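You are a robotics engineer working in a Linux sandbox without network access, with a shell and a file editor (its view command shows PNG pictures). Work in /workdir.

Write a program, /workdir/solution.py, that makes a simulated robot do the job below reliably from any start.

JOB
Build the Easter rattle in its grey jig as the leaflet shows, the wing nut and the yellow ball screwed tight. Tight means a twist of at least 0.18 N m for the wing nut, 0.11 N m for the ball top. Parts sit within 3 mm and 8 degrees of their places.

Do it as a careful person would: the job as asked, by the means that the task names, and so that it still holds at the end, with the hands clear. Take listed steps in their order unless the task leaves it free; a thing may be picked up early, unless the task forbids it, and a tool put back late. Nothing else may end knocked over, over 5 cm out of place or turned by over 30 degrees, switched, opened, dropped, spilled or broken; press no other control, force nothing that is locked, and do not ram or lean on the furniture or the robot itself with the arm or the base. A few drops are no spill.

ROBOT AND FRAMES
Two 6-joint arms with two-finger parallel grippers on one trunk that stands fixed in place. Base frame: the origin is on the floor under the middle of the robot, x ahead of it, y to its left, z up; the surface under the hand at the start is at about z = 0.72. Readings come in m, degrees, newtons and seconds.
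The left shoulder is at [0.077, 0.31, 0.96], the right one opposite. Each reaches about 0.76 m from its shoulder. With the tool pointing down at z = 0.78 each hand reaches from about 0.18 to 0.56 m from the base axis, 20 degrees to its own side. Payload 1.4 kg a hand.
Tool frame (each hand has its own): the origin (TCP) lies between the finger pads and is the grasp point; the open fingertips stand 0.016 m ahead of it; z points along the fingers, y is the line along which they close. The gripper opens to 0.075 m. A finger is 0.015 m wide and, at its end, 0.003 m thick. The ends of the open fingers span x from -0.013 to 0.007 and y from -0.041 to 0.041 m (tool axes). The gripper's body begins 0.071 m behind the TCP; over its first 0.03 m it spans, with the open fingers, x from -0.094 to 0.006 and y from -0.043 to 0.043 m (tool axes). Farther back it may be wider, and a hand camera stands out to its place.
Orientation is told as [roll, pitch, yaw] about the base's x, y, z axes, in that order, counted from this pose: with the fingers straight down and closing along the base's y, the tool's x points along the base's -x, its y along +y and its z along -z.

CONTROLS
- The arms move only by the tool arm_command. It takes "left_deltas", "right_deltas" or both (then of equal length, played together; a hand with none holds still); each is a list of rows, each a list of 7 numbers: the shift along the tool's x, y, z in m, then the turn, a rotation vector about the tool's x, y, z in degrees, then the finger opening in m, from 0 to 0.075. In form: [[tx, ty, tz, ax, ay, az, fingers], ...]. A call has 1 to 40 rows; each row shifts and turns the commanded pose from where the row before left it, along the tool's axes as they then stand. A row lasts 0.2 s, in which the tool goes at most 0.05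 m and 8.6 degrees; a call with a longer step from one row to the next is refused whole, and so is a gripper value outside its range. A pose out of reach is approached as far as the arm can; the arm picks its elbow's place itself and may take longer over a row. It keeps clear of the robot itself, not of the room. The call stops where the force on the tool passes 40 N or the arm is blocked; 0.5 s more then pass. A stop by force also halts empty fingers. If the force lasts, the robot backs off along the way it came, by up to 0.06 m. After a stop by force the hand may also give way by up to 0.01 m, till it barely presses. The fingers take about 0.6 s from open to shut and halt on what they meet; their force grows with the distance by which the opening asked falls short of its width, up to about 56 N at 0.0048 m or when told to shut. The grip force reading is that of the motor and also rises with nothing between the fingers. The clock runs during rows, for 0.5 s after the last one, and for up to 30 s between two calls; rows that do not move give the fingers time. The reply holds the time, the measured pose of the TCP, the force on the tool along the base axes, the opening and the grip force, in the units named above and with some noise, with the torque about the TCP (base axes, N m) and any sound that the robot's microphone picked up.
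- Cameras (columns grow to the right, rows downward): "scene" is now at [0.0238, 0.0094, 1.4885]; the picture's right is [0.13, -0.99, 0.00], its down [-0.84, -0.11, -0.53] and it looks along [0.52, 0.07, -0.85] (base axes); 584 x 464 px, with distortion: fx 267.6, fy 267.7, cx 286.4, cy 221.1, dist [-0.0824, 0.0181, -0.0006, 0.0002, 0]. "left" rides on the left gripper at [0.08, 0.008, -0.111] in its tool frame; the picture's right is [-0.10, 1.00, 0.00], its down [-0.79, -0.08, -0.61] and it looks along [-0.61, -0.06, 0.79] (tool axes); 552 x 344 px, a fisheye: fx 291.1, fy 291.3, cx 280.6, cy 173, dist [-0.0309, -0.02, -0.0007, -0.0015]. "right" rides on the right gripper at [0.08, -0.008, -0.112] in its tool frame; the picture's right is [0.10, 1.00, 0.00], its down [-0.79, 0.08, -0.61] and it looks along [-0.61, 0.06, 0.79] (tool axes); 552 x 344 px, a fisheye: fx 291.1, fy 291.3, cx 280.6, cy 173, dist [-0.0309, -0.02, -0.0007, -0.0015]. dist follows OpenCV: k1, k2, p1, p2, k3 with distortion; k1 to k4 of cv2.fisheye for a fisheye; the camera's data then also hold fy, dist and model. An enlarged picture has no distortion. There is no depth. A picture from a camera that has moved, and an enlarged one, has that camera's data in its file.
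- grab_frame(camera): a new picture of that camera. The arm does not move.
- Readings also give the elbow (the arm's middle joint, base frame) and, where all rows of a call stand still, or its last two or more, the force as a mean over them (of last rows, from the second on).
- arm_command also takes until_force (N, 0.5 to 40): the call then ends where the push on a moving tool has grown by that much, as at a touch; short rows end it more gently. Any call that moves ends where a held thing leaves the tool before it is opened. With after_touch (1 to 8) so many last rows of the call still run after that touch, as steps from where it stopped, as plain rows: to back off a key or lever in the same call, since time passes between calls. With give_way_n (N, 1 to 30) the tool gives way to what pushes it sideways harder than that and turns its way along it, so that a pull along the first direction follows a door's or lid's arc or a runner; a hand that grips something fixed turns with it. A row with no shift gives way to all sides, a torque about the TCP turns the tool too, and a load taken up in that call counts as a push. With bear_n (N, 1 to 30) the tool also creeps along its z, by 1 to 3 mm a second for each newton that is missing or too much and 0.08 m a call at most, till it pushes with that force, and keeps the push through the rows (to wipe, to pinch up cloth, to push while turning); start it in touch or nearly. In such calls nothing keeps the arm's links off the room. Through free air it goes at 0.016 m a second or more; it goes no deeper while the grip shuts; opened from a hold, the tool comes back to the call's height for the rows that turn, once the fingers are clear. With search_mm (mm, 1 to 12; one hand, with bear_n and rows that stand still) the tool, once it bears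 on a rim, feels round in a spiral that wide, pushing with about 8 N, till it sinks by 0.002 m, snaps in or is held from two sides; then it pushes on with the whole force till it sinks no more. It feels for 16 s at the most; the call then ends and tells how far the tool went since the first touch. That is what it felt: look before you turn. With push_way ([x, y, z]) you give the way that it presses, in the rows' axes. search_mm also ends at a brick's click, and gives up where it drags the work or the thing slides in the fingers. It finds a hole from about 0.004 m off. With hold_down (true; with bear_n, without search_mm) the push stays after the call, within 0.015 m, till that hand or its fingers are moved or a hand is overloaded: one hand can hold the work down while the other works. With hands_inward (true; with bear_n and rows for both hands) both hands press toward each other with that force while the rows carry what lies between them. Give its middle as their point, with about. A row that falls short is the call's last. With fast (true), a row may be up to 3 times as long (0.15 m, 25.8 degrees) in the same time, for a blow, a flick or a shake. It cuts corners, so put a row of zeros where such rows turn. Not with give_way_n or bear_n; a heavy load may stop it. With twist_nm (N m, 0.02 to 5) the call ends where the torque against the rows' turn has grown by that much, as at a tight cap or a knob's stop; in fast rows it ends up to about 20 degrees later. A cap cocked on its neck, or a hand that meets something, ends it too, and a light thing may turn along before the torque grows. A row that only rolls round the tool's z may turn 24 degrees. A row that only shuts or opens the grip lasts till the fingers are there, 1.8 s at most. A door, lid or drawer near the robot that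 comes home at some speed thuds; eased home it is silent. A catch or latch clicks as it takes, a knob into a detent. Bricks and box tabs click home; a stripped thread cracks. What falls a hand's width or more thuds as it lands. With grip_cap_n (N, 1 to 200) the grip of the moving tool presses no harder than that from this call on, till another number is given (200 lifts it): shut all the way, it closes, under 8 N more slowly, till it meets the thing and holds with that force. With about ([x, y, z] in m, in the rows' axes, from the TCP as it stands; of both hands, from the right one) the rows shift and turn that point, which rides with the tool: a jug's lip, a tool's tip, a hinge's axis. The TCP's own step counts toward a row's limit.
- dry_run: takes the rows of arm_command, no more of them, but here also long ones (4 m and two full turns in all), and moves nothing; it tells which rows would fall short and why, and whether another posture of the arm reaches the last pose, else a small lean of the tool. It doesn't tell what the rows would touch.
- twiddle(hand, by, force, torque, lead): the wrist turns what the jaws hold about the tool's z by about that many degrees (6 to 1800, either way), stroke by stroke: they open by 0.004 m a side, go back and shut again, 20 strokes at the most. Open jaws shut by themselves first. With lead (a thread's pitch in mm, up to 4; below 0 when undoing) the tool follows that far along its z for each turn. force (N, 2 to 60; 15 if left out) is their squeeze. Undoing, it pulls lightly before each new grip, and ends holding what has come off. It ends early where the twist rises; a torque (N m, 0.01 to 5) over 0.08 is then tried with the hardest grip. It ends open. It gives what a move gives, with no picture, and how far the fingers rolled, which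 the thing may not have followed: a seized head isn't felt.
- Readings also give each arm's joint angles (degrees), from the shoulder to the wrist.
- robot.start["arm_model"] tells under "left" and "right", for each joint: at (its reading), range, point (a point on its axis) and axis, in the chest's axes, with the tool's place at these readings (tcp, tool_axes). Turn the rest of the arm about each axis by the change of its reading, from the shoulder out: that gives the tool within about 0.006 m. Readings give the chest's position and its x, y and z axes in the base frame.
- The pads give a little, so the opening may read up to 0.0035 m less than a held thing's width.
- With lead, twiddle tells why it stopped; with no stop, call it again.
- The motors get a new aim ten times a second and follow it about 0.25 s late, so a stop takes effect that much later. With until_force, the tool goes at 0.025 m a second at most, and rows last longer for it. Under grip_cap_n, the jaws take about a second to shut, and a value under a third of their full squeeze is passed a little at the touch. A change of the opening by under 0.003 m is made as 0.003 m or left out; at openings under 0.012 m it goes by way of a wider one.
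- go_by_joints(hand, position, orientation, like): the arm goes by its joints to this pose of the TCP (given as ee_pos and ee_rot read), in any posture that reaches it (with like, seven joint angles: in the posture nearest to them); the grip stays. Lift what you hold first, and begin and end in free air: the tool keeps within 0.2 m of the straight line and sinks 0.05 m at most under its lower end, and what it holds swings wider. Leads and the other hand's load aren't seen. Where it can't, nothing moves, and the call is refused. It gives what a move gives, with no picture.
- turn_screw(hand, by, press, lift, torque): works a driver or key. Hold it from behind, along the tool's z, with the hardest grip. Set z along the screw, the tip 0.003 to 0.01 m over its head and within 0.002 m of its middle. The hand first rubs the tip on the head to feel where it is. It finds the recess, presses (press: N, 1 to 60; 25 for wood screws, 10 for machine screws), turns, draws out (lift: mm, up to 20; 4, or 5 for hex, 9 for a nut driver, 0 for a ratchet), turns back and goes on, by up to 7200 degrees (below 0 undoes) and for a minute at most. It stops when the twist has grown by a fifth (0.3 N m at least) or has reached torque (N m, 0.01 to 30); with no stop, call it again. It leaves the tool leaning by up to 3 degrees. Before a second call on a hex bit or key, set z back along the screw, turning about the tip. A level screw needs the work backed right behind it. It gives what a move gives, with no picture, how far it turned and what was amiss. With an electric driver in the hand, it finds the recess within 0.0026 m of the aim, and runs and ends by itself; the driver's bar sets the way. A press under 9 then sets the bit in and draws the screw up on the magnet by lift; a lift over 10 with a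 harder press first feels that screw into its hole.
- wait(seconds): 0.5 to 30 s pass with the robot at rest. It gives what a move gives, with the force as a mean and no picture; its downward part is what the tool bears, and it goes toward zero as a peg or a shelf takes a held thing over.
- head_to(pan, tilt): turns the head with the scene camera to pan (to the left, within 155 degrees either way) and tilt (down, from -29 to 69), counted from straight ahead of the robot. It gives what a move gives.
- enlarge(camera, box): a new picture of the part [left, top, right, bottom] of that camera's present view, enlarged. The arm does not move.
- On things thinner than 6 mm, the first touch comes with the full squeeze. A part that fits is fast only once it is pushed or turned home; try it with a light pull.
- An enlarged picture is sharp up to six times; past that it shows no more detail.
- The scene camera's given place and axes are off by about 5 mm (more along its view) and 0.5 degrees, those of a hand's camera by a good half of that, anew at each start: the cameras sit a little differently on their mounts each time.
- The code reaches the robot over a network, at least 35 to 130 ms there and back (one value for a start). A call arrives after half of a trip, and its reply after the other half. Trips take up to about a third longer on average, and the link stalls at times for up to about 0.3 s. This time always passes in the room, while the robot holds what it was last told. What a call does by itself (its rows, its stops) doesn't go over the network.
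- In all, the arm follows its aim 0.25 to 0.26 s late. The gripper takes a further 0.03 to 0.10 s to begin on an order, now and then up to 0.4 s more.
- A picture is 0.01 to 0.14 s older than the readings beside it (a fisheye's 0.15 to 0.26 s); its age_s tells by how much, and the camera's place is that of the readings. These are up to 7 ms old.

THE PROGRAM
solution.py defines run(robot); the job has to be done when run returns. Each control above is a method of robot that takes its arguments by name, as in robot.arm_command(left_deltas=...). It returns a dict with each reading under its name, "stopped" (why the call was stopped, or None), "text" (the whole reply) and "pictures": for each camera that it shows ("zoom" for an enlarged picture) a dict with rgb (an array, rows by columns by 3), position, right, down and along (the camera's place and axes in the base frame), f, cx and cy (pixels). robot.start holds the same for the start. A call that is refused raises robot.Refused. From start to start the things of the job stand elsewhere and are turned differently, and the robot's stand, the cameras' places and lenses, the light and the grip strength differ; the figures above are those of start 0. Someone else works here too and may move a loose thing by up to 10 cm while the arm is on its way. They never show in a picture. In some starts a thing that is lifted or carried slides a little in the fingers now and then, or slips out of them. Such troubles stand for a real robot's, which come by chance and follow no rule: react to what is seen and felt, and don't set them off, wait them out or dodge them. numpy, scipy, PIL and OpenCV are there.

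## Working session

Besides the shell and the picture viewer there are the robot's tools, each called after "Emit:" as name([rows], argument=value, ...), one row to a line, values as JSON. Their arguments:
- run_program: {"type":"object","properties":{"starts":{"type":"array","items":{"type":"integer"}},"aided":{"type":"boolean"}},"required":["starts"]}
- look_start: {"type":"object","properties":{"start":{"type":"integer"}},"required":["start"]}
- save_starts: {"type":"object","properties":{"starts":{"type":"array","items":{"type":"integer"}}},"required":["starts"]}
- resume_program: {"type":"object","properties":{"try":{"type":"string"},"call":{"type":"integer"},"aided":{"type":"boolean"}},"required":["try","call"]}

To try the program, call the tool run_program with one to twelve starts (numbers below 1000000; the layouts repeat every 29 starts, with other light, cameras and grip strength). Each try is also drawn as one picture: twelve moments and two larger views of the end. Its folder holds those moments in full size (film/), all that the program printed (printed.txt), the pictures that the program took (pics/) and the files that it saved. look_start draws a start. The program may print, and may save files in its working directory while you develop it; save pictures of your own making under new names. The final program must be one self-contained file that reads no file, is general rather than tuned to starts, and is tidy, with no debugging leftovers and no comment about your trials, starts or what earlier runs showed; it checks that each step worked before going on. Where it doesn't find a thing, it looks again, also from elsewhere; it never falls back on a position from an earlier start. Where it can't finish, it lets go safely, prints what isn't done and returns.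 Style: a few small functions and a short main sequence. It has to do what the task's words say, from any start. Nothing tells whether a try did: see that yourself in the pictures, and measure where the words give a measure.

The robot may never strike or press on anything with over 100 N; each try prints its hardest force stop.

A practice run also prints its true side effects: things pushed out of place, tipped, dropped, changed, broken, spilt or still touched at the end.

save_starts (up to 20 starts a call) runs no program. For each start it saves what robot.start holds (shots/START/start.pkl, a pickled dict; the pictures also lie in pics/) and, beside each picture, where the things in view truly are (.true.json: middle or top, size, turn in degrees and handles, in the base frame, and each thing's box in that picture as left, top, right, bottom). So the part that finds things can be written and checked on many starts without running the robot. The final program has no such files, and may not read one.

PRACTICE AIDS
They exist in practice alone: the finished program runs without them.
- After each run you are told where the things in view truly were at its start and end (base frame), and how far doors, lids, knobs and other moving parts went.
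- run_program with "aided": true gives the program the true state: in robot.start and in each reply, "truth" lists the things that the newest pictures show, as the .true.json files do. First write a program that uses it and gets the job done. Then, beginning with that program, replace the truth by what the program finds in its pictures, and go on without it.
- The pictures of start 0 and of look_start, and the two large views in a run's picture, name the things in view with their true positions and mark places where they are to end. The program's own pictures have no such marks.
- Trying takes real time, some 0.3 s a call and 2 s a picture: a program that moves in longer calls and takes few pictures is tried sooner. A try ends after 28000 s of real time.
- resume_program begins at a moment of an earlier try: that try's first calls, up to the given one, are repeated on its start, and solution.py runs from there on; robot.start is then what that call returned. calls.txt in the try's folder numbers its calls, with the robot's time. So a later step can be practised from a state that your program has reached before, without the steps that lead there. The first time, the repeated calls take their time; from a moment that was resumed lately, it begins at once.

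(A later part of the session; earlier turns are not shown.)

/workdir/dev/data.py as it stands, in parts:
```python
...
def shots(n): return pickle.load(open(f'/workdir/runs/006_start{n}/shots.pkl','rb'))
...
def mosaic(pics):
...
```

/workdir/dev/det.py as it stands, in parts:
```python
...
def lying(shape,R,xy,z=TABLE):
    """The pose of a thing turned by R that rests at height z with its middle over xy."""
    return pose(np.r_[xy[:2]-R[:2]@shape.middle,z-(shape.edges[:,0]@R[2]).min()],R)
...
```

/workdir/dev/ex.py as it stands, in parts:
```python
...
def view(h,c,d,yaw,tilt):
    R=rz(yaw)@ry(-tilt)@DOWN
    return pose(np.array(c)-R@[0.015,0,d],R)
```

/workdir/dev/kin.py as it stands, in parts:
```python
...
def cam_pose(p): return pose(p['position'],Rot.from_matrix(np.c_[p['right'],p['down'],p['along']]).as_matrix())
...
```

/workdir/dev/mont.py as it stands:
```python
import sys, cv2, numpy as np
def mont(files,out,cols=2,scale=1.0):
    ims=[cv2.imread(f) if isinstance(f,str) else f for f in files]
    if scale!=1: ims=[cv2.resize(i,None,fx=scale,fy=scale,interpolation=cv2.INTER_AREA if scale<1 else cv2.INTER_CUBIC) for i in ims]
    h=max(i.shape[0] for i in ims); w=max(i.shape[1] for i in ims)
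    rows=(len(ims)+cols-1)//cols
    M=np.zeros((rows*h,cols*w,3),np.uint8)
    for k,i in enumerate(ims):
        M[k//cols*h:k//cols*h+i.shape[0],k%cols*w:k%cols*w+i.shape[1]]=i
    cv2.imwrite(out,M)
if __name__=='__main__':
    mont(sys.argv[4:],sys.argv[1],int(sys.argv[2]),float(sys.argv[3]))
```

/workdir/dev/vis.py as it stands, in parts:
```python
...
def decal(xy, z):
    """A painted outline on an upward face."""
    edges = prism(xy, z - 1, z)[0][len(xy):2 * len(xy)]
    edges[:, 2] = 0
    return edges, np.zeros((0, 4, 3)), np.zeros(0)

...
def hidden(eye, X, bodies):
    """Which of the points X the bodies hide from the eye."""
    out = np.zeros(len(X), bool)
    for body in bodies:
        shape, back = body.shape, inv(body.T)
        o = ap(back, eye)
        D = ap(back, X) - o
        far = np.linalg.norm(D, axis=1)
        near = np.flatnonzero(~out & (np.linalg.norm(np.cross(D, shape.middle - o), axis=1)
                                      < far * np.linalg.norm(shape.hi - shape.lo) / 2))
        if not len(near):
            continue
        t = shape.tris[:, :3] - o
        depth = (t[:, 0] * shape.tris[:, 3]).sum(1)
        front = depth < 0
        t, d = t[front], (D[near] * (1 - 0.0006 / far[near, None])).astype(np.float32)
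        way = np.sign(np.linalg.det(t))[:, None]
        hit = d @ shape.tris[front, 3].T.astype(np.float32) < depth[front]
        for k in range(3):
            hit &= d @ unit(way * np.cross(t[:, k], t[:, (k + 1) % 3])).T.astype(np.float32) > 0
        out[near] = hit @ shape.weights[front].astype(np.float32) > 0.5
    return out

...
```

View /tmp/a.png

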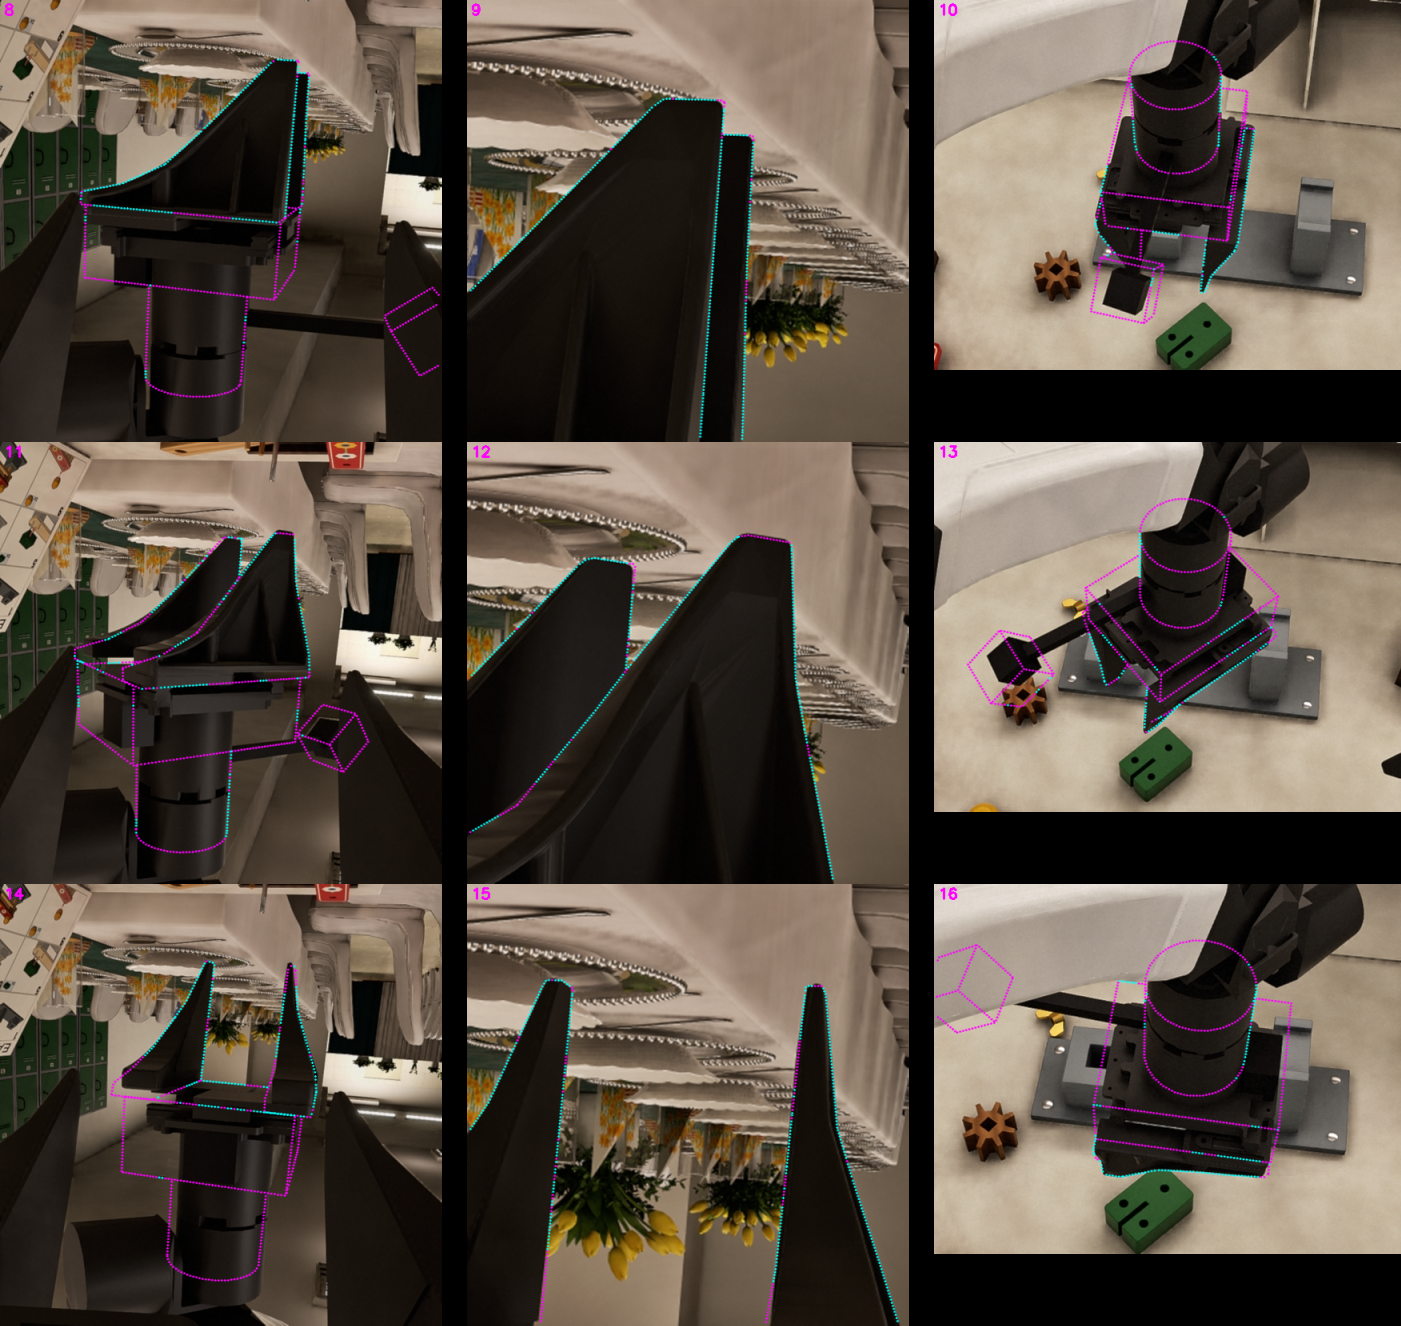

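```bash
mkdir -p /workdir/src; cd /workdir/src; cat > a_geometry.py <<'E'
"""Build the Easter rattle in its jig with two arms.

Every part has an edge model. The head camera finds the parts, the hand cameras
measure them and the arms' own errors, and a planner picks a grasp that reaches
both the part and its place, by way of the table where one grasp cannot.
"""
import functools
import itertools

import cv2
import numpy as np
from scipy.linalg import block_diag
from scipy.spatial.transform import Rotation

TABLE = 0.72
inv, norm = np.linalg.inv, np.linalg.norm


class Trouble(Exception):
    """A step did not work."""


# ---------------------------------------------------------------- poses

def rot(v):
    return Rotation.from_rotvec(np.array(v, float)).as_matrix()


def rotvec(R):
    return Rotation.from_matrix(np.array(R)).as_rotvec()


def rx(degrees):
    return rot(np.multiply.outer(np.radians(degrees), [1, 0, 0]))


def ry(degrees):
    return rot(np.multiply.outer(np.radians(degrees), [0, 1, 0]))


def rz(degrees):
    return rot(np.multiply.outer(np.radians(degrees), [0, 0, 1]))


def pose(p=(0, 0, 0), R=np.eye(3)):
    T = np.zeros(np.broadcast_shapes(np.shape(p)[:-1], R.shape[:-2]) + (4, 4))
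    T[..., :3, :3], T[..., :3, 3], T[..., 3, 3] = R, p, 1
    return T


def up(height):
    return pose([0, 0, height])


def apply(T, points):
    return np.asarray(points) @ T[:3, :3].T + T[:3, 3]


def unit(v):
    return v / np.maximum(norm(v, axis=-1, keepdims=True), 1e-12)


def twist(T):
    return np.r_[T[:3, 3], rotvec(T[:3, :3])]


def untwist(d):
    return pose(d[:3], rot(d[3:]))


def adjoint(T):
    """Carries a small shift and turn from the frame T into the frame that T is given in."""
    R = T[:3, :3]
    return np.block([[R, np.cross(T[:3, 3], R.T).T], [np.zeros((3, 3)), R]])


def doubt(mm, degrees):
    """The covariance of a pose with these standard errors."""
    return np.diag(np.r_[np.broadcast_to(mm, 3) / 1000, np.radians(np.broadcast_to(degrees, 3))] ** 2)


# ---------------------------------------------------------------- shapes (drawn in mm)

SIDEWAYS = np.array([[0, 0, 1], [1, 0, 0], [0, 1, 0]], float)
FACING = rx(90)


def circle(r, x=0, y=0, n=24):
    a = np.arange(n) * 2 * np.pi / n
    return np.c_[x + r * np.cos(a), y + r * np.sin(a)]


def oblong(x0, x1, y0, y1, r=0):
    if not r:
        return np.array([[x1, y1], [x0, y1], [x0, y0], [x1, y0]], float)
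    arcs = circle(r, n=16)[np.add.outer(4 * np.arange(4), np.arange(5)) % 16]
    return (oblong(x0 + r, x1 - r, y0 + r, y1 - r)[:, None] + arcs).reshape(-1, 2)


def square(width, r=0):
    return oblong(-width / 2, width / 2, -width / 2, width / 2, r)


def loft(levels, hole=False, R=np.eye(3)):
    """Edges, triangles and triangle signs of a body through (outline, height) levels."""
    a = np.array([np.c_[xy, np.full(len(xy), z)] for xy, z in levels]) @ R.T / 1000
    b = np.roll(a, -1, 1)
    sign = -1 if hole else 1
    side = sign * unit(np.cross(b[1:] - a[:-1], a[1:] - b[:-1]))
    cap = np.tile(R[:, 2], (1, a.shape[1], 1))
    faces = np.concatenate([-cap, side, cap])
    edges = np.concatenate([np.stack([a, b, faces[:-1], faces[1:]], 2),
                            np.stack([a[:-1], a[1:], np.roll(side, 1, 1), side], 2)])
    tris = [np.stack([a[:-1], b[:-1], b[1:], side], 2), np.stack([a[:-1], b[1:], a[1:], side], 2)]
    signs = [np.ones(2 * side[..., 0].size)]
    for k, normal in ((0, -cap[0]), (-1, cap[0])):
        mid = np.tile(a[k].mean(0), (a.shape[1], 1))
        tris.append(np.stack([mid, a[k], b[k], normal], 1))
        signs.append(sign * np.sign(np.cross(a[k] - mid, b[k] - mid) @ R[:, 2]))
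    return edges.reshape(-1, 4, 3), np.concatenate([t.reshape(-1, 4, 3) for t in tris]), np.concatenate(signs)


def prism(xy, z0, z1, **more):
    return loft([(xy, z0), (xy, z1)], **more)


def turned(profile, x=0, y=0, n=24):
    return loft([(circle(r, x, y, n), z) for r, z in profile])


def bore(r, x, y, depth):
    return prism(circle(r, x, y), 0, depth, hole=True)


def decal(xy, z):
    """A painted outline on an upward face."""
    edges = prism(xy, z - 1, z)[0][len(xy):2 * len(xy)]
    edges[:, 2] = 0
    return edges, np.zeros((0, 4, 3)), np.zeros(0)


class Shape:
    """Edges are (start, end, normal, normal); triangles are (corner, corner, corner, normal)."""

    def __init__(self, *lofts, creases=True):
        self.edges, self.tris, self.signs = (np.concatenate(x) for x in zip(*lofts))
        self.sharp = creases & ((self.edges[:, 2] * self.edges[:, 3]).sum(1) < 0.8)
        self.corners = self.edges[:, 0]
        self.middle = (self.corners.min(0) + self.corners.max(0)) / 2
        self.size = norm(np.ptp(self.corners, axis=0))

    @functools.lru_cache(None)
    def cloud(self, gap):
        """Points all over the surface, about a gap apart."""
        points = []
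        for tri in self.tris[self.signs > 0, :3]:
            n = int(norm(tri - np.roll(tri, 1, 0), axis=1).max() / gap * 1.5) + 1
            i, j = np.triu_indices(n + 1)
            points.append(np.c_[i, j - i, n - j] @ tri / n)
        return thin(np.concatenate(points), gap)


def thin(points, gap):
    """One point of each cell of a grid; the outermost is kept."""
    points = points[np.argsort(-norm(points - points.mean(0), axis=1))]
    return points[np.unique(np.floor(points / gap) @ [1, 1e4, 1e8], return_index=True)[1]]


def part_shapes():
    pillar = [[28.9, 7.5], [28.9, 85.9], [21, 85.9], [21, 79.9], [-21, 79.9], [-21, 85.9], [-28.9, 85.9], [-28.9, 7.5]]
    rails = [[65, 0], [65, 14], [53.5, 14], [53.5, 5], [-53.5, 5], [-53.5, 14], [-65, 14], [-65, 0]]
    wing = [[6.6, 2.3], [15, 7], [15.8, 14.2], [15.2, 16.3], [13.1, 17.5], [9, 17.2], [5.4, 8.8]]
    tooth = np.array([[12.76, -2.5], [21.9, -1.92], [21.9, 1.92], [12.76, 2.5]])
    rim = oblong(120, 180, -20, 20, 3.25)
    slotted = np.vstack([rim[:10], [[120, 2.05], [148.3, 2.05], [148.3, -2.05], [120, -2.05]], rim[10:]])
    cheek = prism(oblong(-20, 180, -20, 20, 6.2), 0, 8)
    return dict(
        jig=Shape(prism(oblong(-54.9, 205.3, -40, 40), 0, 7.5), prism(square(55.5), 7.5, 45.5),
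                  prism(square(23), 7.5, 45.5, hole=True), prism(pillar, 135.2, 165, R=SIDEWAYS)),
        rack=Shape(prism(oblong(-110, 110, -45, 45), 0, 30)),
        rest=Shape(prism(rails, -75, 75, R=FACING)),
        handle=Shape(loft([(square(19.6, 2.1), 0), (square(22, 3.2), 1.2), (square(22, 3.2), 70.8), (square(19.6, 2.1), 72)]),
                     prism(circle(7.45), 72, 80.8), loft([(square(10), 80.8), (square(10), 104), (square(8), 105.2)]),
                     turned([(4.5, 105.2), (4.5, 113.2), (3.5, 114.2)]), turned([(2.85, 114.2), (2.85, 124.4), (1.85, 125.4)])),
        plain=Shape(cheek, bore(8, 0, 0, 8), turned([(2.95, 8), (2.95, 53.2), (1.95, 54.2)], 166, 0, 16),
                    *[turned([(3, 8), (3, 21), (2, 22)], 134, y, 16) for y in (-11.5, 11.5)]),
        cog=Shape(prism(np.vstack([tooth @ R[:2, :2].T for R in rz(np.arange(22.5, 360, 45))]), 0, 24),
                  prism(square(10.5), 0, 24, hole=True)),
        block=Shape(prism(slotted, 0, 25), bore(3.6, 134, 11.5, 25), bore(3.6, 134, -11.5, 25), bore(3.6, 166, 0, 25)),
        reed=Shape(prism(oblong(-65, 65, -1.5, 1.5), 0, 24)),
        painted=Shape(cheek, bore(5, 0, 0, 8), bore(3.6, 166, 0, 8), *[decal(circle(4.6, x), 8) for x in (43.6, 87.7, 131.9)],
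                      *[decal(oblong(e - 20, 180 - e, e - 20, 20 - e, 7.1 - e), 8) for e in (2.9, 4.3)]),
        nut=Shape(turned([(7, 0), (5.8, 8.9)]), bore(3.2, 0, 0, 8.9),
                  *[prism(wing, -1.55, 1.55, R=rz(a) @ FACING) for a in (0, 180)]),
        ball=Shape(turned([(11, 0), (15, 7.1), (15, 19.5), (8.1, 27.6)], n=32)))


SHAPES = part_shapes()


@functools.lru_cache(None)
def fingers(width_mm):
    """Both fingers in the tool's frame: (z, far edge, thickness) from the palm to the tips."""
    levels = [(-61, -95.4, 25.5), (-54.7, -95.4, 24.5), (-49, -74, 23.5), (-38, -53.4, 19),
              (-20, -36.9, 11.4), (-10.1, -28.5, 7.5), (14.5, -6.2, 3.2), (16, -4.2, 2.9)]
    return Shape(*[loft([(oblong(far, 6.8 + (16 - z) / 250,
                                 *sorted(side * (width_mm / 2 + np.array([(10 - z) / 21.4, thick])))), z)
                         for z, far, thick in levels]) for side in (-1, 1)], creases=False)


PALM = Shape(prism(oblong(-90, 7, -45, 45), -88, -61), turned([(30, -205), (30, -88)], -44, n=12),
             prism(oblong(-20, 80, -12, 12), -122, -110), prism(oblong(-17, 8, -20, 20), -161, -136, R=ry(-37.7)))


@functools.lru_cache(None)
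def hand_points(width_mm):
    """Points on the hand, and for each the class of clearance it needs: least at the fingertips."""
    jaws = fingers(width_mm).cloud(0.003)
    groups = [jaws[jaws[:, 2] > -0.005], thin(jaws[(jaws[:, 2] <= -0.005) & (jaws[:, 2] > -0.04)], 0.006),
              thin(np.r_[jaws[jaws[:, 2] <= -0.04], PALM.cloud(0.006)], 0.012)]
    return np.concatenate(groups), np.repeat([0, 1, 2], [len(g) for g in groups])


# ---------------------------------------------------------------- kinematics (radians)

SIDES = dict(left=1, right=-1)
DOWN = np.diag([-1., 1., -1.])
LIMITS = np.radians([[-140, -80, 27, -82, 8, -112], [165, 110, 165, 82, 172, 112]])
UPPER_ARM, FOREARM, ELBOW_BEND = 0.264, np.hypot(0.245, 0.06), np.arctan2(0.06, 0.245)


def joints(side, T):
    """Joint angles for tool poses; out of reach, the elbow comes out straight."""
    x, z = T[..., :3, 0], T[..., :3, 2]
    dot = lambda a, b: (a * b).sum(-1)
    wrist = T[..., :3, 3] - 0.044 * x - 0.1663 * z - [0.06, 0.3 * side, 0.96]
    out = unit(wrist * [1, 1, 0])
    across = np.cross([0, 0, 1], out)
    fifth = unit(np.cross(z, across))
    link = np.cross(across, fifth)
    r, h = dot(wrist - 0.074 * link, out) - 0.02, (wrist - 0.074 * link)[..., 2]
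    elbow = np.arccos(((r * r + h * h - UPPER_ARM ** 2 - FOREARM ** 2) / (2 * UPPER_ARM * FOREARM)).clip(-1, 1))
    q2 = np.arctan2(r, h) - np.arctan2(FOREARM * np.sin(elbow), UPPER_ARM + FOREARM * np.cos(elbow))
    q3 = elbow + ELBOW_BEND
    return np.stack([-side * np.arctan2(out[..., 1], out[..., 0]), q2, q3,
                     np.arctan2(-fifth[..., 2], dot(fifth, out)) - q2 - q3 + np.pi,
                     np.pi / 2 + side * np.arctan2(dot(z, across), dot(z, link)),
                     side * np.arctan2(dot(x, np.cross(z, fifth)), -dot(x, fifth))], -1)


def chain(side, q):
    """The tool's pose, and a point and the axis of each joint."""
    points = np.array([[.06, 0, -.04], [.08, 0, 0], [.08, 0, .264], [.325, 0, .324], [.325, 0, .25], [.325, 0, .25]])
    points = points + [0, 0.3 * side, 0.96]
    axes = np.array([[0, 0, -side], [0, 1, 0], [0, 1, 0], [0, 1, 0], [side, 0, 0], [0, 0, side]], float)
    T = np.eye(4)
    for k, R in enumerate(rot(axes * (q - np.radians([0, 0, 90, 90, 90, 0]))[:, None])):
        step = pose(points[k] - R @ points[k], R)
        points[k], axes[k], T = apply(T, points[k]), T[:3, :3] @ axes[k], T @ step
    return T @ pose([0.281, 0.3 * side, 1.0437], DOWN), points, axes


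def slack(side, T):
    """How many degrees tool poses keep from the nearest joint limit; below zero they are out of reach."""
    q = joints(side, T)
    return np.degrees(np.minimum(q - LIMITS[0], LIMITS[1] - q).min(-1))
E
cat > /workdir/dev/t8.py <<'E'
import sys; sys.path.insert(0,'/workdir/src')
from a_geometry import *
import kin
np.set_printoptions(precision=3,suppress=True,linewidth=200)
q=np.radians([20,30,80,50,70,-40.])
for h,s in SIDES.items():
    T=chain(s,q)[0]; print(np.abs(T-kin.chain(h,np.degrees(q))[0]).max(),np.degrees(joints(s,T)))
p,c=hand_points(40); print(np.bincount(c)); print(PALM.corners[-12:-4]*1000)
stands={'.515,.07':(.515,.07,-90),'.515,.12':(.515,.12,-90),'.515,.22':(.515,.22,-90),'.565,.07':(.565,.07,-90),'.565,.12':(.565,.12,-90),'.565,.17':(.565,.17,-90),'.565,.22':(.565,.22,-90),'13':(.59,-.21,-135)}
def tool(p,yaw,tilt,d=0):
    R=rz(yaw)@ry(-tilt)@DOWN; return pose(p-R[...,2]*d,R)
tilts=np.arange(-30,91,5)
def span(a): return f'{a.min()}..{a.max()}' if len(a) else '-'
for n,(x,y,a) in stands.items():
    J=pose([x,y,TABLE],rz(a)); print(n)
    for name,xs,zs,d in(('plain',(30,70,110),(84,145),.010),('reed',(50,100),(106,135),.008),('painted',(30,80,140),(117,145),.01)):
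        o=''
        for h,s in SIDES.items():
            for yaw in(0,180):
                r=[span(tilts[np.all([slack(s,tool(apply(J,[X/1000,0,z/1000]),a+yaw,tilts,d))>0 for z in zs],0)]) for X in xs]
                if set(r)!={'-'}: o+=f' {h[0]}{yaw}:'+'|'.join(r)
        print('  ',name,o)
    for name,X,z in(('ball',0,147),('nut',166,140)):
        o=''
        for h,s in SIDES.items():
            yaws=np.arange(-180,180,5); o+=f'  {h[0]}:'+' '.join(f"{t}:{5*(slack(s,tool(apply(J,[X/1000,0,z/1000]),yaws,t,.008))>0).sum()}" for t in range(0,81,10))
        print('  ',name,o)
E
cd ../dev; python t8.py
```

```text
5.551115123125783e-17 [ 20.  30.  80.  50.  70. -40.]
5.551115123125783e-17 [ 20.  30.  80.  50.  70. -40.]
[302 302 556]
[[ 104.786   20.    -122.495]
 [  85.005   20.    -137.783]
 [  85.005  -20.    -137.783]
 [ 104.786  -20.    -122.495]
 [  89.497   20.    -102.714]
 [  69.717   20.    -118.002]
 [  69.717  -20.    -118.002]
 [  89.497  -20.    -102.714]]
.515,.07
   plain  l0:20..90|30..90|35..90 l180:-30..-15|-|- r0:-|-|-30..-15 r180:35..90|30..90|20..90
   reed  l0:25..90|30..90 l180:-30..-25|- r0:-|-30..-20 r180:30..90|20..90
   painted  l0:20..90|30..90|40..90 l180:-30..-15|-|- r0:-|-|-30..-5 r180:35..90|25..90|15..85
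   ball   l:0:20 10:0 20:160 30:165 40:165 50:160 60:160 70:155 80:150  r:0:0 10:0 20:0 30:55 40:105 50:125 60:135 70:135 80:140
   nut   l:0:0 10:0 20:0 30:0 40:90 50:115 60:125 70:135 80:140  r:0:65 10:200 20:180 30:175 40:170 50:165 60:165 70:155 80:150
.515,.12
   plain  l0:10..80|20..90|25..90 l180:-30..5|-30..-10|- r180:45..90|35..90|30..90
   reed  l0:10..85|25..90 l180:-30..-5|-30..-25 r180:40..90|30..90
   painted  l0:10..80|20..90|30..90 l180:-30..5|-30..-15|- r0:-|-|-30..-25 r180:45..90|35..90|25..90
   ball   l:0:80 10:225 20:190 30:180 40:170 50:170 60:160 70:155 80:150  r:0:0 10:0 20:0 30:0 40:70 50:100 60:120 70:130 80:130
   nut   l:0:0 10:0 20:0 30:90 40:120 50:130 60:140 70:140 80:140  r:0:5 10:0 20:145 30:160 40:160 50:160 60:155 70:155 80:150
.515,.22
   plain  l0:-10..70|0..80|5..80 l180:-30..20|-30..10|-30..5 r180:60..90|55..90|50..90
   reed  l0:-10..75|5..80 l180:-30..20|-30..10 r180:60..90|50..90
   painted  l0:-10..70|0..80|10..80 l180:-30..20|-30..10|-30..0 r180:60..90|55..90|40..90
   ball   l:0:180 10:225 20:215 30:195 40:185 50:175 60:165 70:155 80:145  r:0:0 10:0 20:0 30:0 40:0 50:0 60:65 70:90 80:100
   nut   l:0:10 10:0 20:155 30:160 40:160 50:160 60:160 70:155 80:150  r:0:0 10:0 20:0 30:80 40:120 50:130 60:140 70:140 80:140
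.565,.07
   plain  l0:45..90|50..90|55..90 l180:-30..-25|-30..-30|- r0:-|-30..-30|-30..-25 r180:55..90|50..90|45..90
   reed  l0:45..90|50..90 l180:-30..-25|- r0:-|-30..-25 r180:50..90|45..90
   painted  l0:45..90|50..90|60..90 l180:-30..-25|-|- r0:-|-30..-30|-30..-20 r180:55..90|50..90|40..85
   ball   l:0:0 10:0 20:0 30:115 40:135 50:145 60:145 70:145 80:145  r:0:0 10:0 20:0 30:0 40:60 50:95 60:115 70:125 80:135
   nut   l:0:0 10:0 20:0 30:0 40:25 50:80 60:105 70:120 80:130  r:0:0 10:0 20:80 30:130 40:140 50:150 60:150 70:150 80:150
.565,.12
   plain  l0:40..80|45..90|50..90 l180:-30..-20|-30..-25|-30..-30 r180:60..90|55..90|50..90
   reed  l0:40..85|45..90 l180:-30..-20|-30..-25 r180:60..90|50..90
   painted  l0:40..80|45..90|50..90 l180:-30..-20|-30..-25|- r0:-|-|-30..-30 r180:60..90|55..90|45..90
   ball   l:0:0 10:0 20:95 30:135 40:145 50:155 60:155 70:155 80:145  r:0:0 10:0 20:0 30:0 40:0 50:65 60:95 70:110 80:125
   nut   l:0:0 10:0 20:0 30:0 40:80 50:105 60:120 70:130 80:135  r:0:0 10:0 20:0 30:100 40:130 50:140 60:140 70:145 80:145
.565,.17
   plain  l0:30..80|35..80|40..85 l180:-30..-15|-30..-15|-30..-25 r180:70..90|65..90|55..90
   reed  l0:30..80|40..85 l180:-30..-10|-30..-20 r180:65..90|60..90
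   painted  l0:30..80|40..80|45..90 l180:-30..-15|-30..-20|-30..-25 r180:70..90|60..90|55..90
   ball   l:0:0 10:0 20:140 30:155 40:155 50:155 60:155 70:155 80:145  r:0:0 10:0 20:0 30:0 40:0 50:0 60:70 70:90 80:100
   nut   l:0:0 10:0 20:0 30:65 40:105 50:125 60:135 70:135 80:145  r:0:0 10:0 20:0 30:55 40:105 50:125 60:130 70:135 80:140
.565,.22
   plain  l0:25..65|30..80|35..80 l180:-30..-10|-30..-10|-30..-15 r180:85..85|70..90|65..90
   reed  l0:25..75|30..80 l180:-30..-5|-30..-10 r180:75..90|65..90
   painted  l0:25..65|30..80|40..80 l180:-30..-10|-30..-15|-30..-20 r180:80..90|70..90|60..90
   ball   l:0:20 10:0 20:160 30:165 40:165 50:160 60:160 70:155 80:150  r:0:0 10:0 20:0 30:0 40:0 50:0 60:0 70:55 80:75
   nut   l:0:0 10:0 20:0 30:105 40:130 50:140 60:145 70:145 80:145  r:0:0 10:0 20:0 30:0 40:75 50:105 60:115 70:125 80:135
13
   plain  r180:15..85|5..85|0..85
   reed  r180:10..85|0..85
   painted  r180:15..85|5..85|-5..85
   ball   l:0:0 10:0 20:0 30:0 40:0 50:0 60:0 70:45 80:65  r:0:0 10:0 20:95 30:135 40:145 50:155 60:155 70:155 80:145
   nut   l:0:0 10:0 20:0 30:0 40:0 50:0 60:0 70:0 80:50  r:0:235 10:225 20:215 30:205 40:195 50:180 60:165 70:155 80:110
```

```bash
cd /workdir/src; cat > b_vision.py <<'E'


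# ---------------------------------------------------------------- measuring in pictures

RANDOM = np.random.default_rng(0)
PICTURE_DOUBT = doubt(0.12, 0.12)


class Body:
    """A rigid thing or a camera with its believed pose: in the room, or riding on an arm's tool."""

    def __init__(self, shape, local, arm=None, name=''):
        self.shape, self.local, self.arm, self.name = shape, local, arm, name
        self.middle = pose(shape.middle) if shape else np.eye(4)

    @property
    def T(self):
        return self.arm.tool @ self.local if self.arm else self.local

    @property
    def centre(self):
        return self.T @ self.middle

    def correct(self, d):
        self.local = self.local @ self.middle @ untwist(d) @ inv(self.middle)

    def moved(self, d):
        twin = Body(self.shape, self.T, name=self.name)
        twin.correct(d)
        return twin

    def motion(self):
        return adjoint(self.centre)


class Belief:
    """A Kalman filter over the errors of all poses and of the arms' readings."""

    def __init__(self):
        self.P, self.rows = np.zeros((0, 0)), {}

    def forget(self, member, cov):
        """Drop all that was learnt about a member, and give it this covariance."""
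        if member not in self.rows:
            self.rows[member] = slice(len(self.P), len(self.P) + len(cov))
            self.P = block_diag(self.P, cov)
        k = self.rows[member]
        self.P[k], self.P[:, k] = 0, 0
        self.P[k, k] = cov

    def loosen(self, member, cov):
        self.P[self.rows[member], self.rows[member]] += cov

    def between(self, body, camera):
        """How the errors move a body as a camera sees it, and the covariance of that."""
        A = np.zeros((6, len(self.P)))
        for sign, member in ((1, body), (1, body.arm), (-1, camera), (-1, camera.arm)):
            if member in self.rows:
                A[:, self.rows[member]] += sign * member.motion()
        A = adjoint(inv(body.centre)) @ A
        return A, A @ self.P @ A.T + PICTURE_DOUBT

    def measure(self, view, body, others, least=0.3):
        """Learn from a body's edges in a picture. Tells whether the body was seen."""
        A, S = self.between(body, view.camera)
        score, d, information = locate(view, body, S, others)
        if score < least:
            return False
        W = inv(S)
        gain = self.P @ A.T
        step = gain @ W @ d
        self.P = self.P - gain @ (W - W @ inv(W + information) @ W) @ gain.T
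        self.P = (self.P + self.P.T) / 2
        for member, k in self.rows.items():
            member.correct(step[k])
        return True


def gradients(rgb, blur):
    image = rgb.astype(np.float32)
    grey = image.mean(2, keepdims=True)
    gain = np.float32(140 / np.percentile(grey[::4, ::4], 75).clip(70, 200))
    image = cv2.GaussianBlur(2 * image - grey, (0, 0), blur) * gain
    return [cv2.Sobel(image, cv2.CV_32F, *order, ksize=3, scale=1 / 8) for order in ((1, 0), (0, 1))]


def shrunk(image, k):
    return cv2.resize(image, None, fx=1 / k, fy=1 / k, interpolation=cv2.INTER_AREA)


class View:
    """Enlarged pictures of one camera, stitched into one."""

    def __init__(self, pictures, camera):
        self.camera, self.f, self.maps = camera, np.mean([p['f'] for p in pictures]), {}
        corners = np.array([(np.array([(0, 0), p['rgb'].shape[1::-1]]) - (p['cx'], p['cy'])) * self.f / p['f']
                            for p in pictures])
        self.c = -corners.min((0, 1))
        self.size = np.round(corners.max((0, 1)) + self.c).astype(int)
        self.rgb = np.zeros((*self.size[::-1], 3), np.uint8)
        for p, (corner, _) in zip(pictures, corners):
            cv2.warpAffine(p['rgb'], np.c_[np.eye(2) * self.f / p['f'], corner + self.c], tuple(self.size), self.rgb,
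                           cv2.INTER_CUBIC, cv2.BORDER_TRANSPARENT)
        self.grad = gradients(self.rgb, 1.0)

    def pixels(self, X):
        P = apply(inv(self.camera.T), X)
        return self.f * P[..., :2] / np.maximum(P[..., 2:], 1e-3) + self.c

    def on_level(self, pixel, z):
        T = self.camera.T
        ray = T[:3, :3] @ np.r_[(pixel - self.c) / self.f, 1]
        return T[:3, 3] + ray * (z - T[2, 3]) / ray[2]

    def edge_maps(self, k):
        """How clearly an edge of each of eight directions shows in the picture shrunk k times."""
        if k not in self.maps:
            gx, gy = gradients(shrunk(self.rgb, k), 0.6)
            s = np.array([norm(gx * np.cos(a) + gy * np.sin(a), axis=2) for a in np.arange(8) * np.pi / 8])
            s = np.maximum(s - 1.5 * np.roll(s, 4, 0), 0)
            self.maps[k] = np.float32(s / (s + 8))
        return self.maps[k]


def hidden(eye, X, bodies):
    """Which of the points X the bodies hide from the eye."""
    out = np.zeros(len(X), bool)
    for body in bodies:
        shape, back = body.shape, inv(body.T)
        origin = apply(back, eye)
        rays = apply(back, X) - origin
        far = norm(rays, axis=1)
        near = np.flatnonzero(~out & (norm(np.cross(rays, shape.middle - origin), axis=1) < far * shape.size / 2))
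        if len(near):
            tris = shape.tris[:, :3] - origin
            depth = (tris[:, 0] * shape.tris[:, 3]).sum(1)
            front = depth < 0
            tris, rays = tris[front], np.float32(rays[near] * (1 - 0.0006 / far[near, None]))
            walls = unit(np.sign(np.linalg.det(tris))[:, None, None] * np.cross(tris, np.roll(tris, -1, 1)))
            hit = rays @ np.float32(shape.tris[front, 3].T) < np.float32(depth[front])
            for k in range(3):
                hit &= rays @ np.float32(walls[:, k].T) > 0
            out[near] = hit @ np.float32(shape.signs[front]) > 0.5
    return out


def outline(view, body, others, gap=5.0):
    """Points on a body's visible edges: their places, and their pixels and normals in the picture."""
    eye, edges = view.camera.T[:3, 3], body.shape.edges
    sight = apply(inv(body.T), eye) - edges[:, 0]
    one, two = (sight * edges[:, 2]).sum(1) > 0, (sight * edges[:, 3]).sum(1) > 0
    ends = apply(body.T, edges[(one != two) | body.shape.sharp & one, :2])
    depth = apply(inv(view.camera.T), ends)[..., 2].clip(0.03)
    length = norm(np.cross(ends[:, 1] - ends[:, 0], unit(ends.mean(1) - eye)), axis=1) * view.f / depth.mean(1)
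    total = np.r_[0, np.cumsum(length)]
    at = np.arange(gap / 2, total[-1], gap)
    k = np.searchsorted(total, at) - 1
    along = ends[k, 1] - ends[k, 0]
    X = ends[k, 0] + along * ((at - total[k]) / length[k])[:, None]
    uv = view.pixels(X)
    keep = np.flatnonzero(((uv > 5) & (uv < view.size - 6)).all(1))
    keep = keep[~hidden(eye, X[keep], [body, *others])]
    return X[keep], uv[keep], unit(view.pixels(X[keep] + along[keep] / 100) - uv[keep]) @ [[0, 1], [-1, 0]]


def edge_offsets(view, uv, normal, reach):
    """Offsets along the normals at which the picture shows edges, and how clear these are."""
    steps = np.arange(-reach, reach + 1, dtype=np.float32)
    gx = gy = 0
    for aside in (-1.5, 0, 1.5):
        at = np.float32((uv + aside * normal[:, ::-1] * [1, -1])[:, None] + steps[:, None] * normal[:, None])
        gx, gy = (s + cv2.remap(g, at, None, cv2.INTER_LINEAR) / 3 for s, g in zip((gx, gy), view.grad))
    nx, ny = normal[:, 0, None, None], normal[:, 1, None, None]
    across, along = norm(gx * nx + gy * ny, axis=2), norm(gx * ny - gy * nx, axis=2)
    a, b, c = across[:, :-2], across[:, 1:-1], across[:, 2:]
    clear = np.maximum(b - 2 * along[:, 1:-1] - 1, 0) * ((b > a) & (b >= c))
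    return steps[1:-1] + (0.5 * (a - c) / np.minimum(a - 2 * b + c, -1e-6)).clip(-0.5, 0.5), clear / (clear + 5)


def leverage(view, body, X, normal):
    """Pixels that each edge point goes along its normal for a shift and turn of the body."""
    P = apply(inv(view.camera.T), X)
    g = np.c_[normal, -(normal * P[:, :2]).sum(1) / P[:, 2]] * view.f / P[:, 2:]
    g = g @ view.camera.T[:3, :3].T @ body.T[:3, :3]
    return np.c_[g, np.cross(apply(inv(body.centre), X), g)]


def slide(view, body, others, reach, k):
    """Slide a body's outline over the picture shrunk k times: the best score and its shift in pixels."""
    X, uv, normal = outline(view, body, others, 3.0 * k)
    r = int(reach / k) + 1
    score = np.zeros((2 * r + 1, 2 * r + 1), np.float32)
    directions = np.round(np.arctan2(normal[:, 1], normal[:, 0]) * 8 / np.pi).astype(int) % 8
    for b, (u, v) in zip(directions, np.round((uv + 0.5) / k - 0.5).astype(int)):
        patch = view.edge_maps(k)[b, max(v - r, 0):v + r + 1, max(u - r, 0):u + r + 1]
        top, left = max(r - v, 0), max(r - u, 0)
        score[top:top + patch.shape[0], left:left + patch.shape[1]] += patch
    v, u = np.unravel_index(score.argmax(), score.shape)
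    return score.max() / (len(X) + 5), k * np.array([u - r, v - r])


def align(view, body, S, others, d, blurs):
    """Refine the body's displacement d: the share of its edges that match, d, and the information gained."""
    W = inv(S)
    for blur in blurs:
        moved = body.moved(d)
        X, uv, normal = outline(view, moved, others)
        if len(X) < 12:
            return 0.0, d, 0 * W
        J, step = leverage(view, moved, X, normal), np.zeros(6)
        at, clear = edge_offsets(view, uv, normal, int(2.5 * blur) + 2)
        for _ in range(5):
            near = np.exp(-0.5 * ((at - (J @ step)[:, None]) / blur) ** 2)
            p = clear * near / ((clear * near).sum(1, keepdims=True) + 0.15) / (2 * blur ** 2)
            information = J.T @ (J * p.sum(1)[:, None])
            step = np.linalg.solve(information + W, J.T @ (p * at).sum(1) - W @ d)
        d = d + step
    return (np.minimum(2 * clear, 1) * near).max(1).mean() - 0.003 * d @ W @ d, d, information


def locate(view, body, S, others):
    """Find a body that is off its believed pose by the covariance S, from several first guesses."""
    others = [b for b in others if b is not body]
    X, uv, normal = outline(view, body, others)
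    if len(X) < 12:
        return 0.0, np.zeros(6), np.zeros((6, 6))
    J = leverage(view, body, X, normal)
    spread = np.sqrt(np.percentile((J @ S * J).sum(1), 90))
    guesses = [(np.zeros(6), (3, 2, 1.5, 1.2))]
    if spread > 2:
        k, slid = int(np.clip(np.sqrt(spread), 2, 6)), []
        pull = np.linalg.solve(J.T @ J + inv(S), J.T @ normal)
        for d in [np.zeros(6), *RANDOM.multivariate_normal(np.zeros(6), S, int(min(2 * spread, 30)))]:
            score, shift = slide(view, body.moved(d), others, 3.5 * spread, k)
            slid.append((score, d + pull @ shift))
        guesses += [(d, (1.5 * k, k, 2, 1.5, 1.2, 1.2)) for _, d in sorted(slid, key=lambda s: -s[0])[:3]]
    return max((align(view, body, S, others, *guess) for guess in guesses), key=lambda fit: fit[0])


# ---------------------------------------------------------------- finding things on the table

COLOURS = dict(  # hue, saturation and value, the table being white
    jig=((170, .05, .2), (270, .45, .95)), rack=((14, .3, .12), (30, .8, .65)), rest=((14, .35, .08), (30, 1, .5)),
    handle=((25, .42, .25), (37, .8, 1)), plain=((28, .33, .55), (42, .68, 1.3)), cog=((12, .5, .08), (32, 1, .95)),
    block=((95, .3, .08), (155, 1, .8)), reed=((29, .3, .35), (46, .8, 1.2)), painted=((-15, .6, .4), (12, 1, 1.4)),
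    nut=((32, .45, .2), (50, 1, 1.1)), ball=((36, .65, .55), (54, 1, 1.4)))


def resting(shape, R, xy, z=TABLE):
    """The pose of a thing turned by R that rests at height z with its middle over xy."""
    return pose(np.r_[xy[:2] - R[:2] @ shape.middle, z - (shape.corners @ R[2]).min()], R)


def level_doubt(T, mm, degrees):
    """The covariance, in the frame T, of errors given along the room's axes."""
    turn = block_diag(T[:3, :3], T[:3, :3])
    return turn.T @ doubt(mm, degrees) @ turn


def silhouette(view, body, k):
    """A body's silhouette in the picture shrunk k times, and where its corner lies."""
    tris = (view.pixels(apply(body.T, body.shape.tris[body.shape.signs > 0, :3])) + 0.5) / k - 0.5
    corner = np.floor(tris.min((0, 1))).astype(int) - 4
    tris = np.int32(np.round((tris - corner) * 16))
    mask = np.zeros(tris.max((0, 1))[::-1] // 16 + 6, np.uint8)
    for tri in tris:
        cv2.fillConvexPoly(mask, tri, 1, cv2.LINE_8, 4)
    return mask, corner


def coloured(view, name, area, known):
    """The pixels over an area of the table that have a thing's colour and show no known thing."""
    free = cv2.fillConvexPoly(np.zeros(view.size[::-1], np.uint8), np.int32(view.pixels(area)), 1)
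    white = np.median(view.rgb[::4, ::4][free[::4, ::4] > 0], axis=0)
    hsv = cv2.cvtColor(cv2.GaussianBlur(view.rgb, (0, 0), 0.8) / np.float32(white), cv2.COLOR_RGB2HSV)
    hsv[..., 0] = (hsv[..., 0] + 60) % 360 - 60
    for body in known:
        mask, corner = silhouette(view, body, 1)
        free &= 1 - cv2.warpAffine(cv2.dilate(mask, np.ones((3, 3))), np.c_[np.eye(2), corner], tuple(view.size))
    return np.float32(free & cv2.inRange(hsv, *np.array(COLOURS[name], float)))


def candidates(view, name, turns, z, mask):
    """Poses at which a thing's silhouette covers the mask, the best first, with their scores."""
    shape = SHAPES[name]
    k = 2 if shape.size < 0.1 else 4
    mask, size = shrunk(mask, k), int(shape.size * view.f / 0.9 / k)
    dense, padded, r = cv2.GaussianBlur(mask, (0, 0), size / 6), np.pad(mask, 2 * size), size // 3
    found, peak = [], dense.max()
    for _ in range(4):
        v, u = np.unravel_index(dense.argmax(), dense.shape)
        if dense[v, u] <= 0.15 * peak:
            break
        cv2.circle(dense, (int(u), int(v)), int(0.6 * size), 0, -1)
        for R in turns:
            body = Body(shape, resting(shape, R, view.on_level(k * np.array([u, v]), z + shape.middle[2]), z), name=name)
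            inside, corner = silhouette(view, body, k)
            around = cv2.dilate(inside, np.ones((7, 7))) - inside
            (left, top), (rows, columns) = (corner + 2 * size - r).clip(0), np.add(inside.shape, 2 * r)
            score = cv2.matchTemplate(padded[top:top + rows, left:left + columns],
                                      np.float32(inside / inside.sum() - 0.7 * around / around.sum()), cv2.TM_CCORR)
            shift = k * (np.array(np.unravel_index(score.argmax(), score.shape)[::-1]) - r)
            middle = body.centre[:3, 3]
            body.local[:3, 3] += view.on_level(view.pixels(middle) + shift, middle[2]) - middle
            found.append((score.max(), body))
    return sorted(found, key=lambda f: -f[0])
E
cat > /workdir/dev/build.py <<'E'
import glob
open('/workdir/dev/rattle.py','w').write(''.join(open(f).read() for f in sorted(glob.glob('/workdir/src/[a-z]_*.py'))))
E
cd ../dev; cat > dbg.py <<'E'
import cv2,numpy as np
import rattle as r
def draw(view,bodies,others=()):
    img=view.rgb[...,::-1].copy()
    for body in bodies:
        X,uv,normal=r.outline(view,body,[b for b in [*bodies,*others] if b is not body],4)
        if not len(X): continue
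        at,clear=r.edge_offsets(view,uv,normal,4)
        good=(np.minimum(2*clear,1)*np.exp(-(at/1.8)**2)).max(1)>0.4
        for p,g in zip(uv,good): cv2.circle(img,tuple(np.round(p*16).astype(int)),12,(255,255,0) if g else (255,0,255),-1,cv2.LINE_AA,4)
    return img
E
python build.py; python - <<'E'
import pickle,cv2
from data import *
from mont import mont
res=pickle.load(open('/tmp/found.pkl','rb')); ims=[]
for n in (1,3,5,10,12,13):
    s=shots(n)[0]; v=View(s,Body(None,cam_pose(s))); J=res[n]['jig']
    src=v.pixels(ap(J,[[-.5,.35,0],[.7,.35,0],[.7,-.3,0],[-.5,-.3,0]])); M=cv2.getPerspectiveTransform(np.float32(src),np.float32([[0,0],[720,0],[720,390],[0,390]]))
    s2=mosaic(shots(n)[1:4]); v2=View(s2,v.camera); M2=cv2.getPerspectiveTransform(np.float32(v2.pixels(ap(J,[[-.5,.35,0],[.7,.35,0],[.7,-.3,0],[-.5,-.3,0]]))),np.float32([[0,0],[720,0],[720,390],[0,390]]))
    im=cv2.warpPerspective(s['rgb'][...,::-1],M,(720,390)); im2=cv2.warpPerspective(s2['rgb'][...,::-1],M2,(720,390)); im=np.where(im.any(2,keepdims=True),im,im2).copy()
    for x in range(0,720,60): cv2.line(im,(x,0),(x,390),(255,0,255) if x==300 else (200,200,0),1)
    for y in range(30,390,60): cv2.line(im,(0,y),(720,y),(255,0,255) if y==210 else (200,200,0),1)
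    ims.append(im)
mont(ims,'/tmp/a.png',2,1)
E
```

```text
(no output)
```

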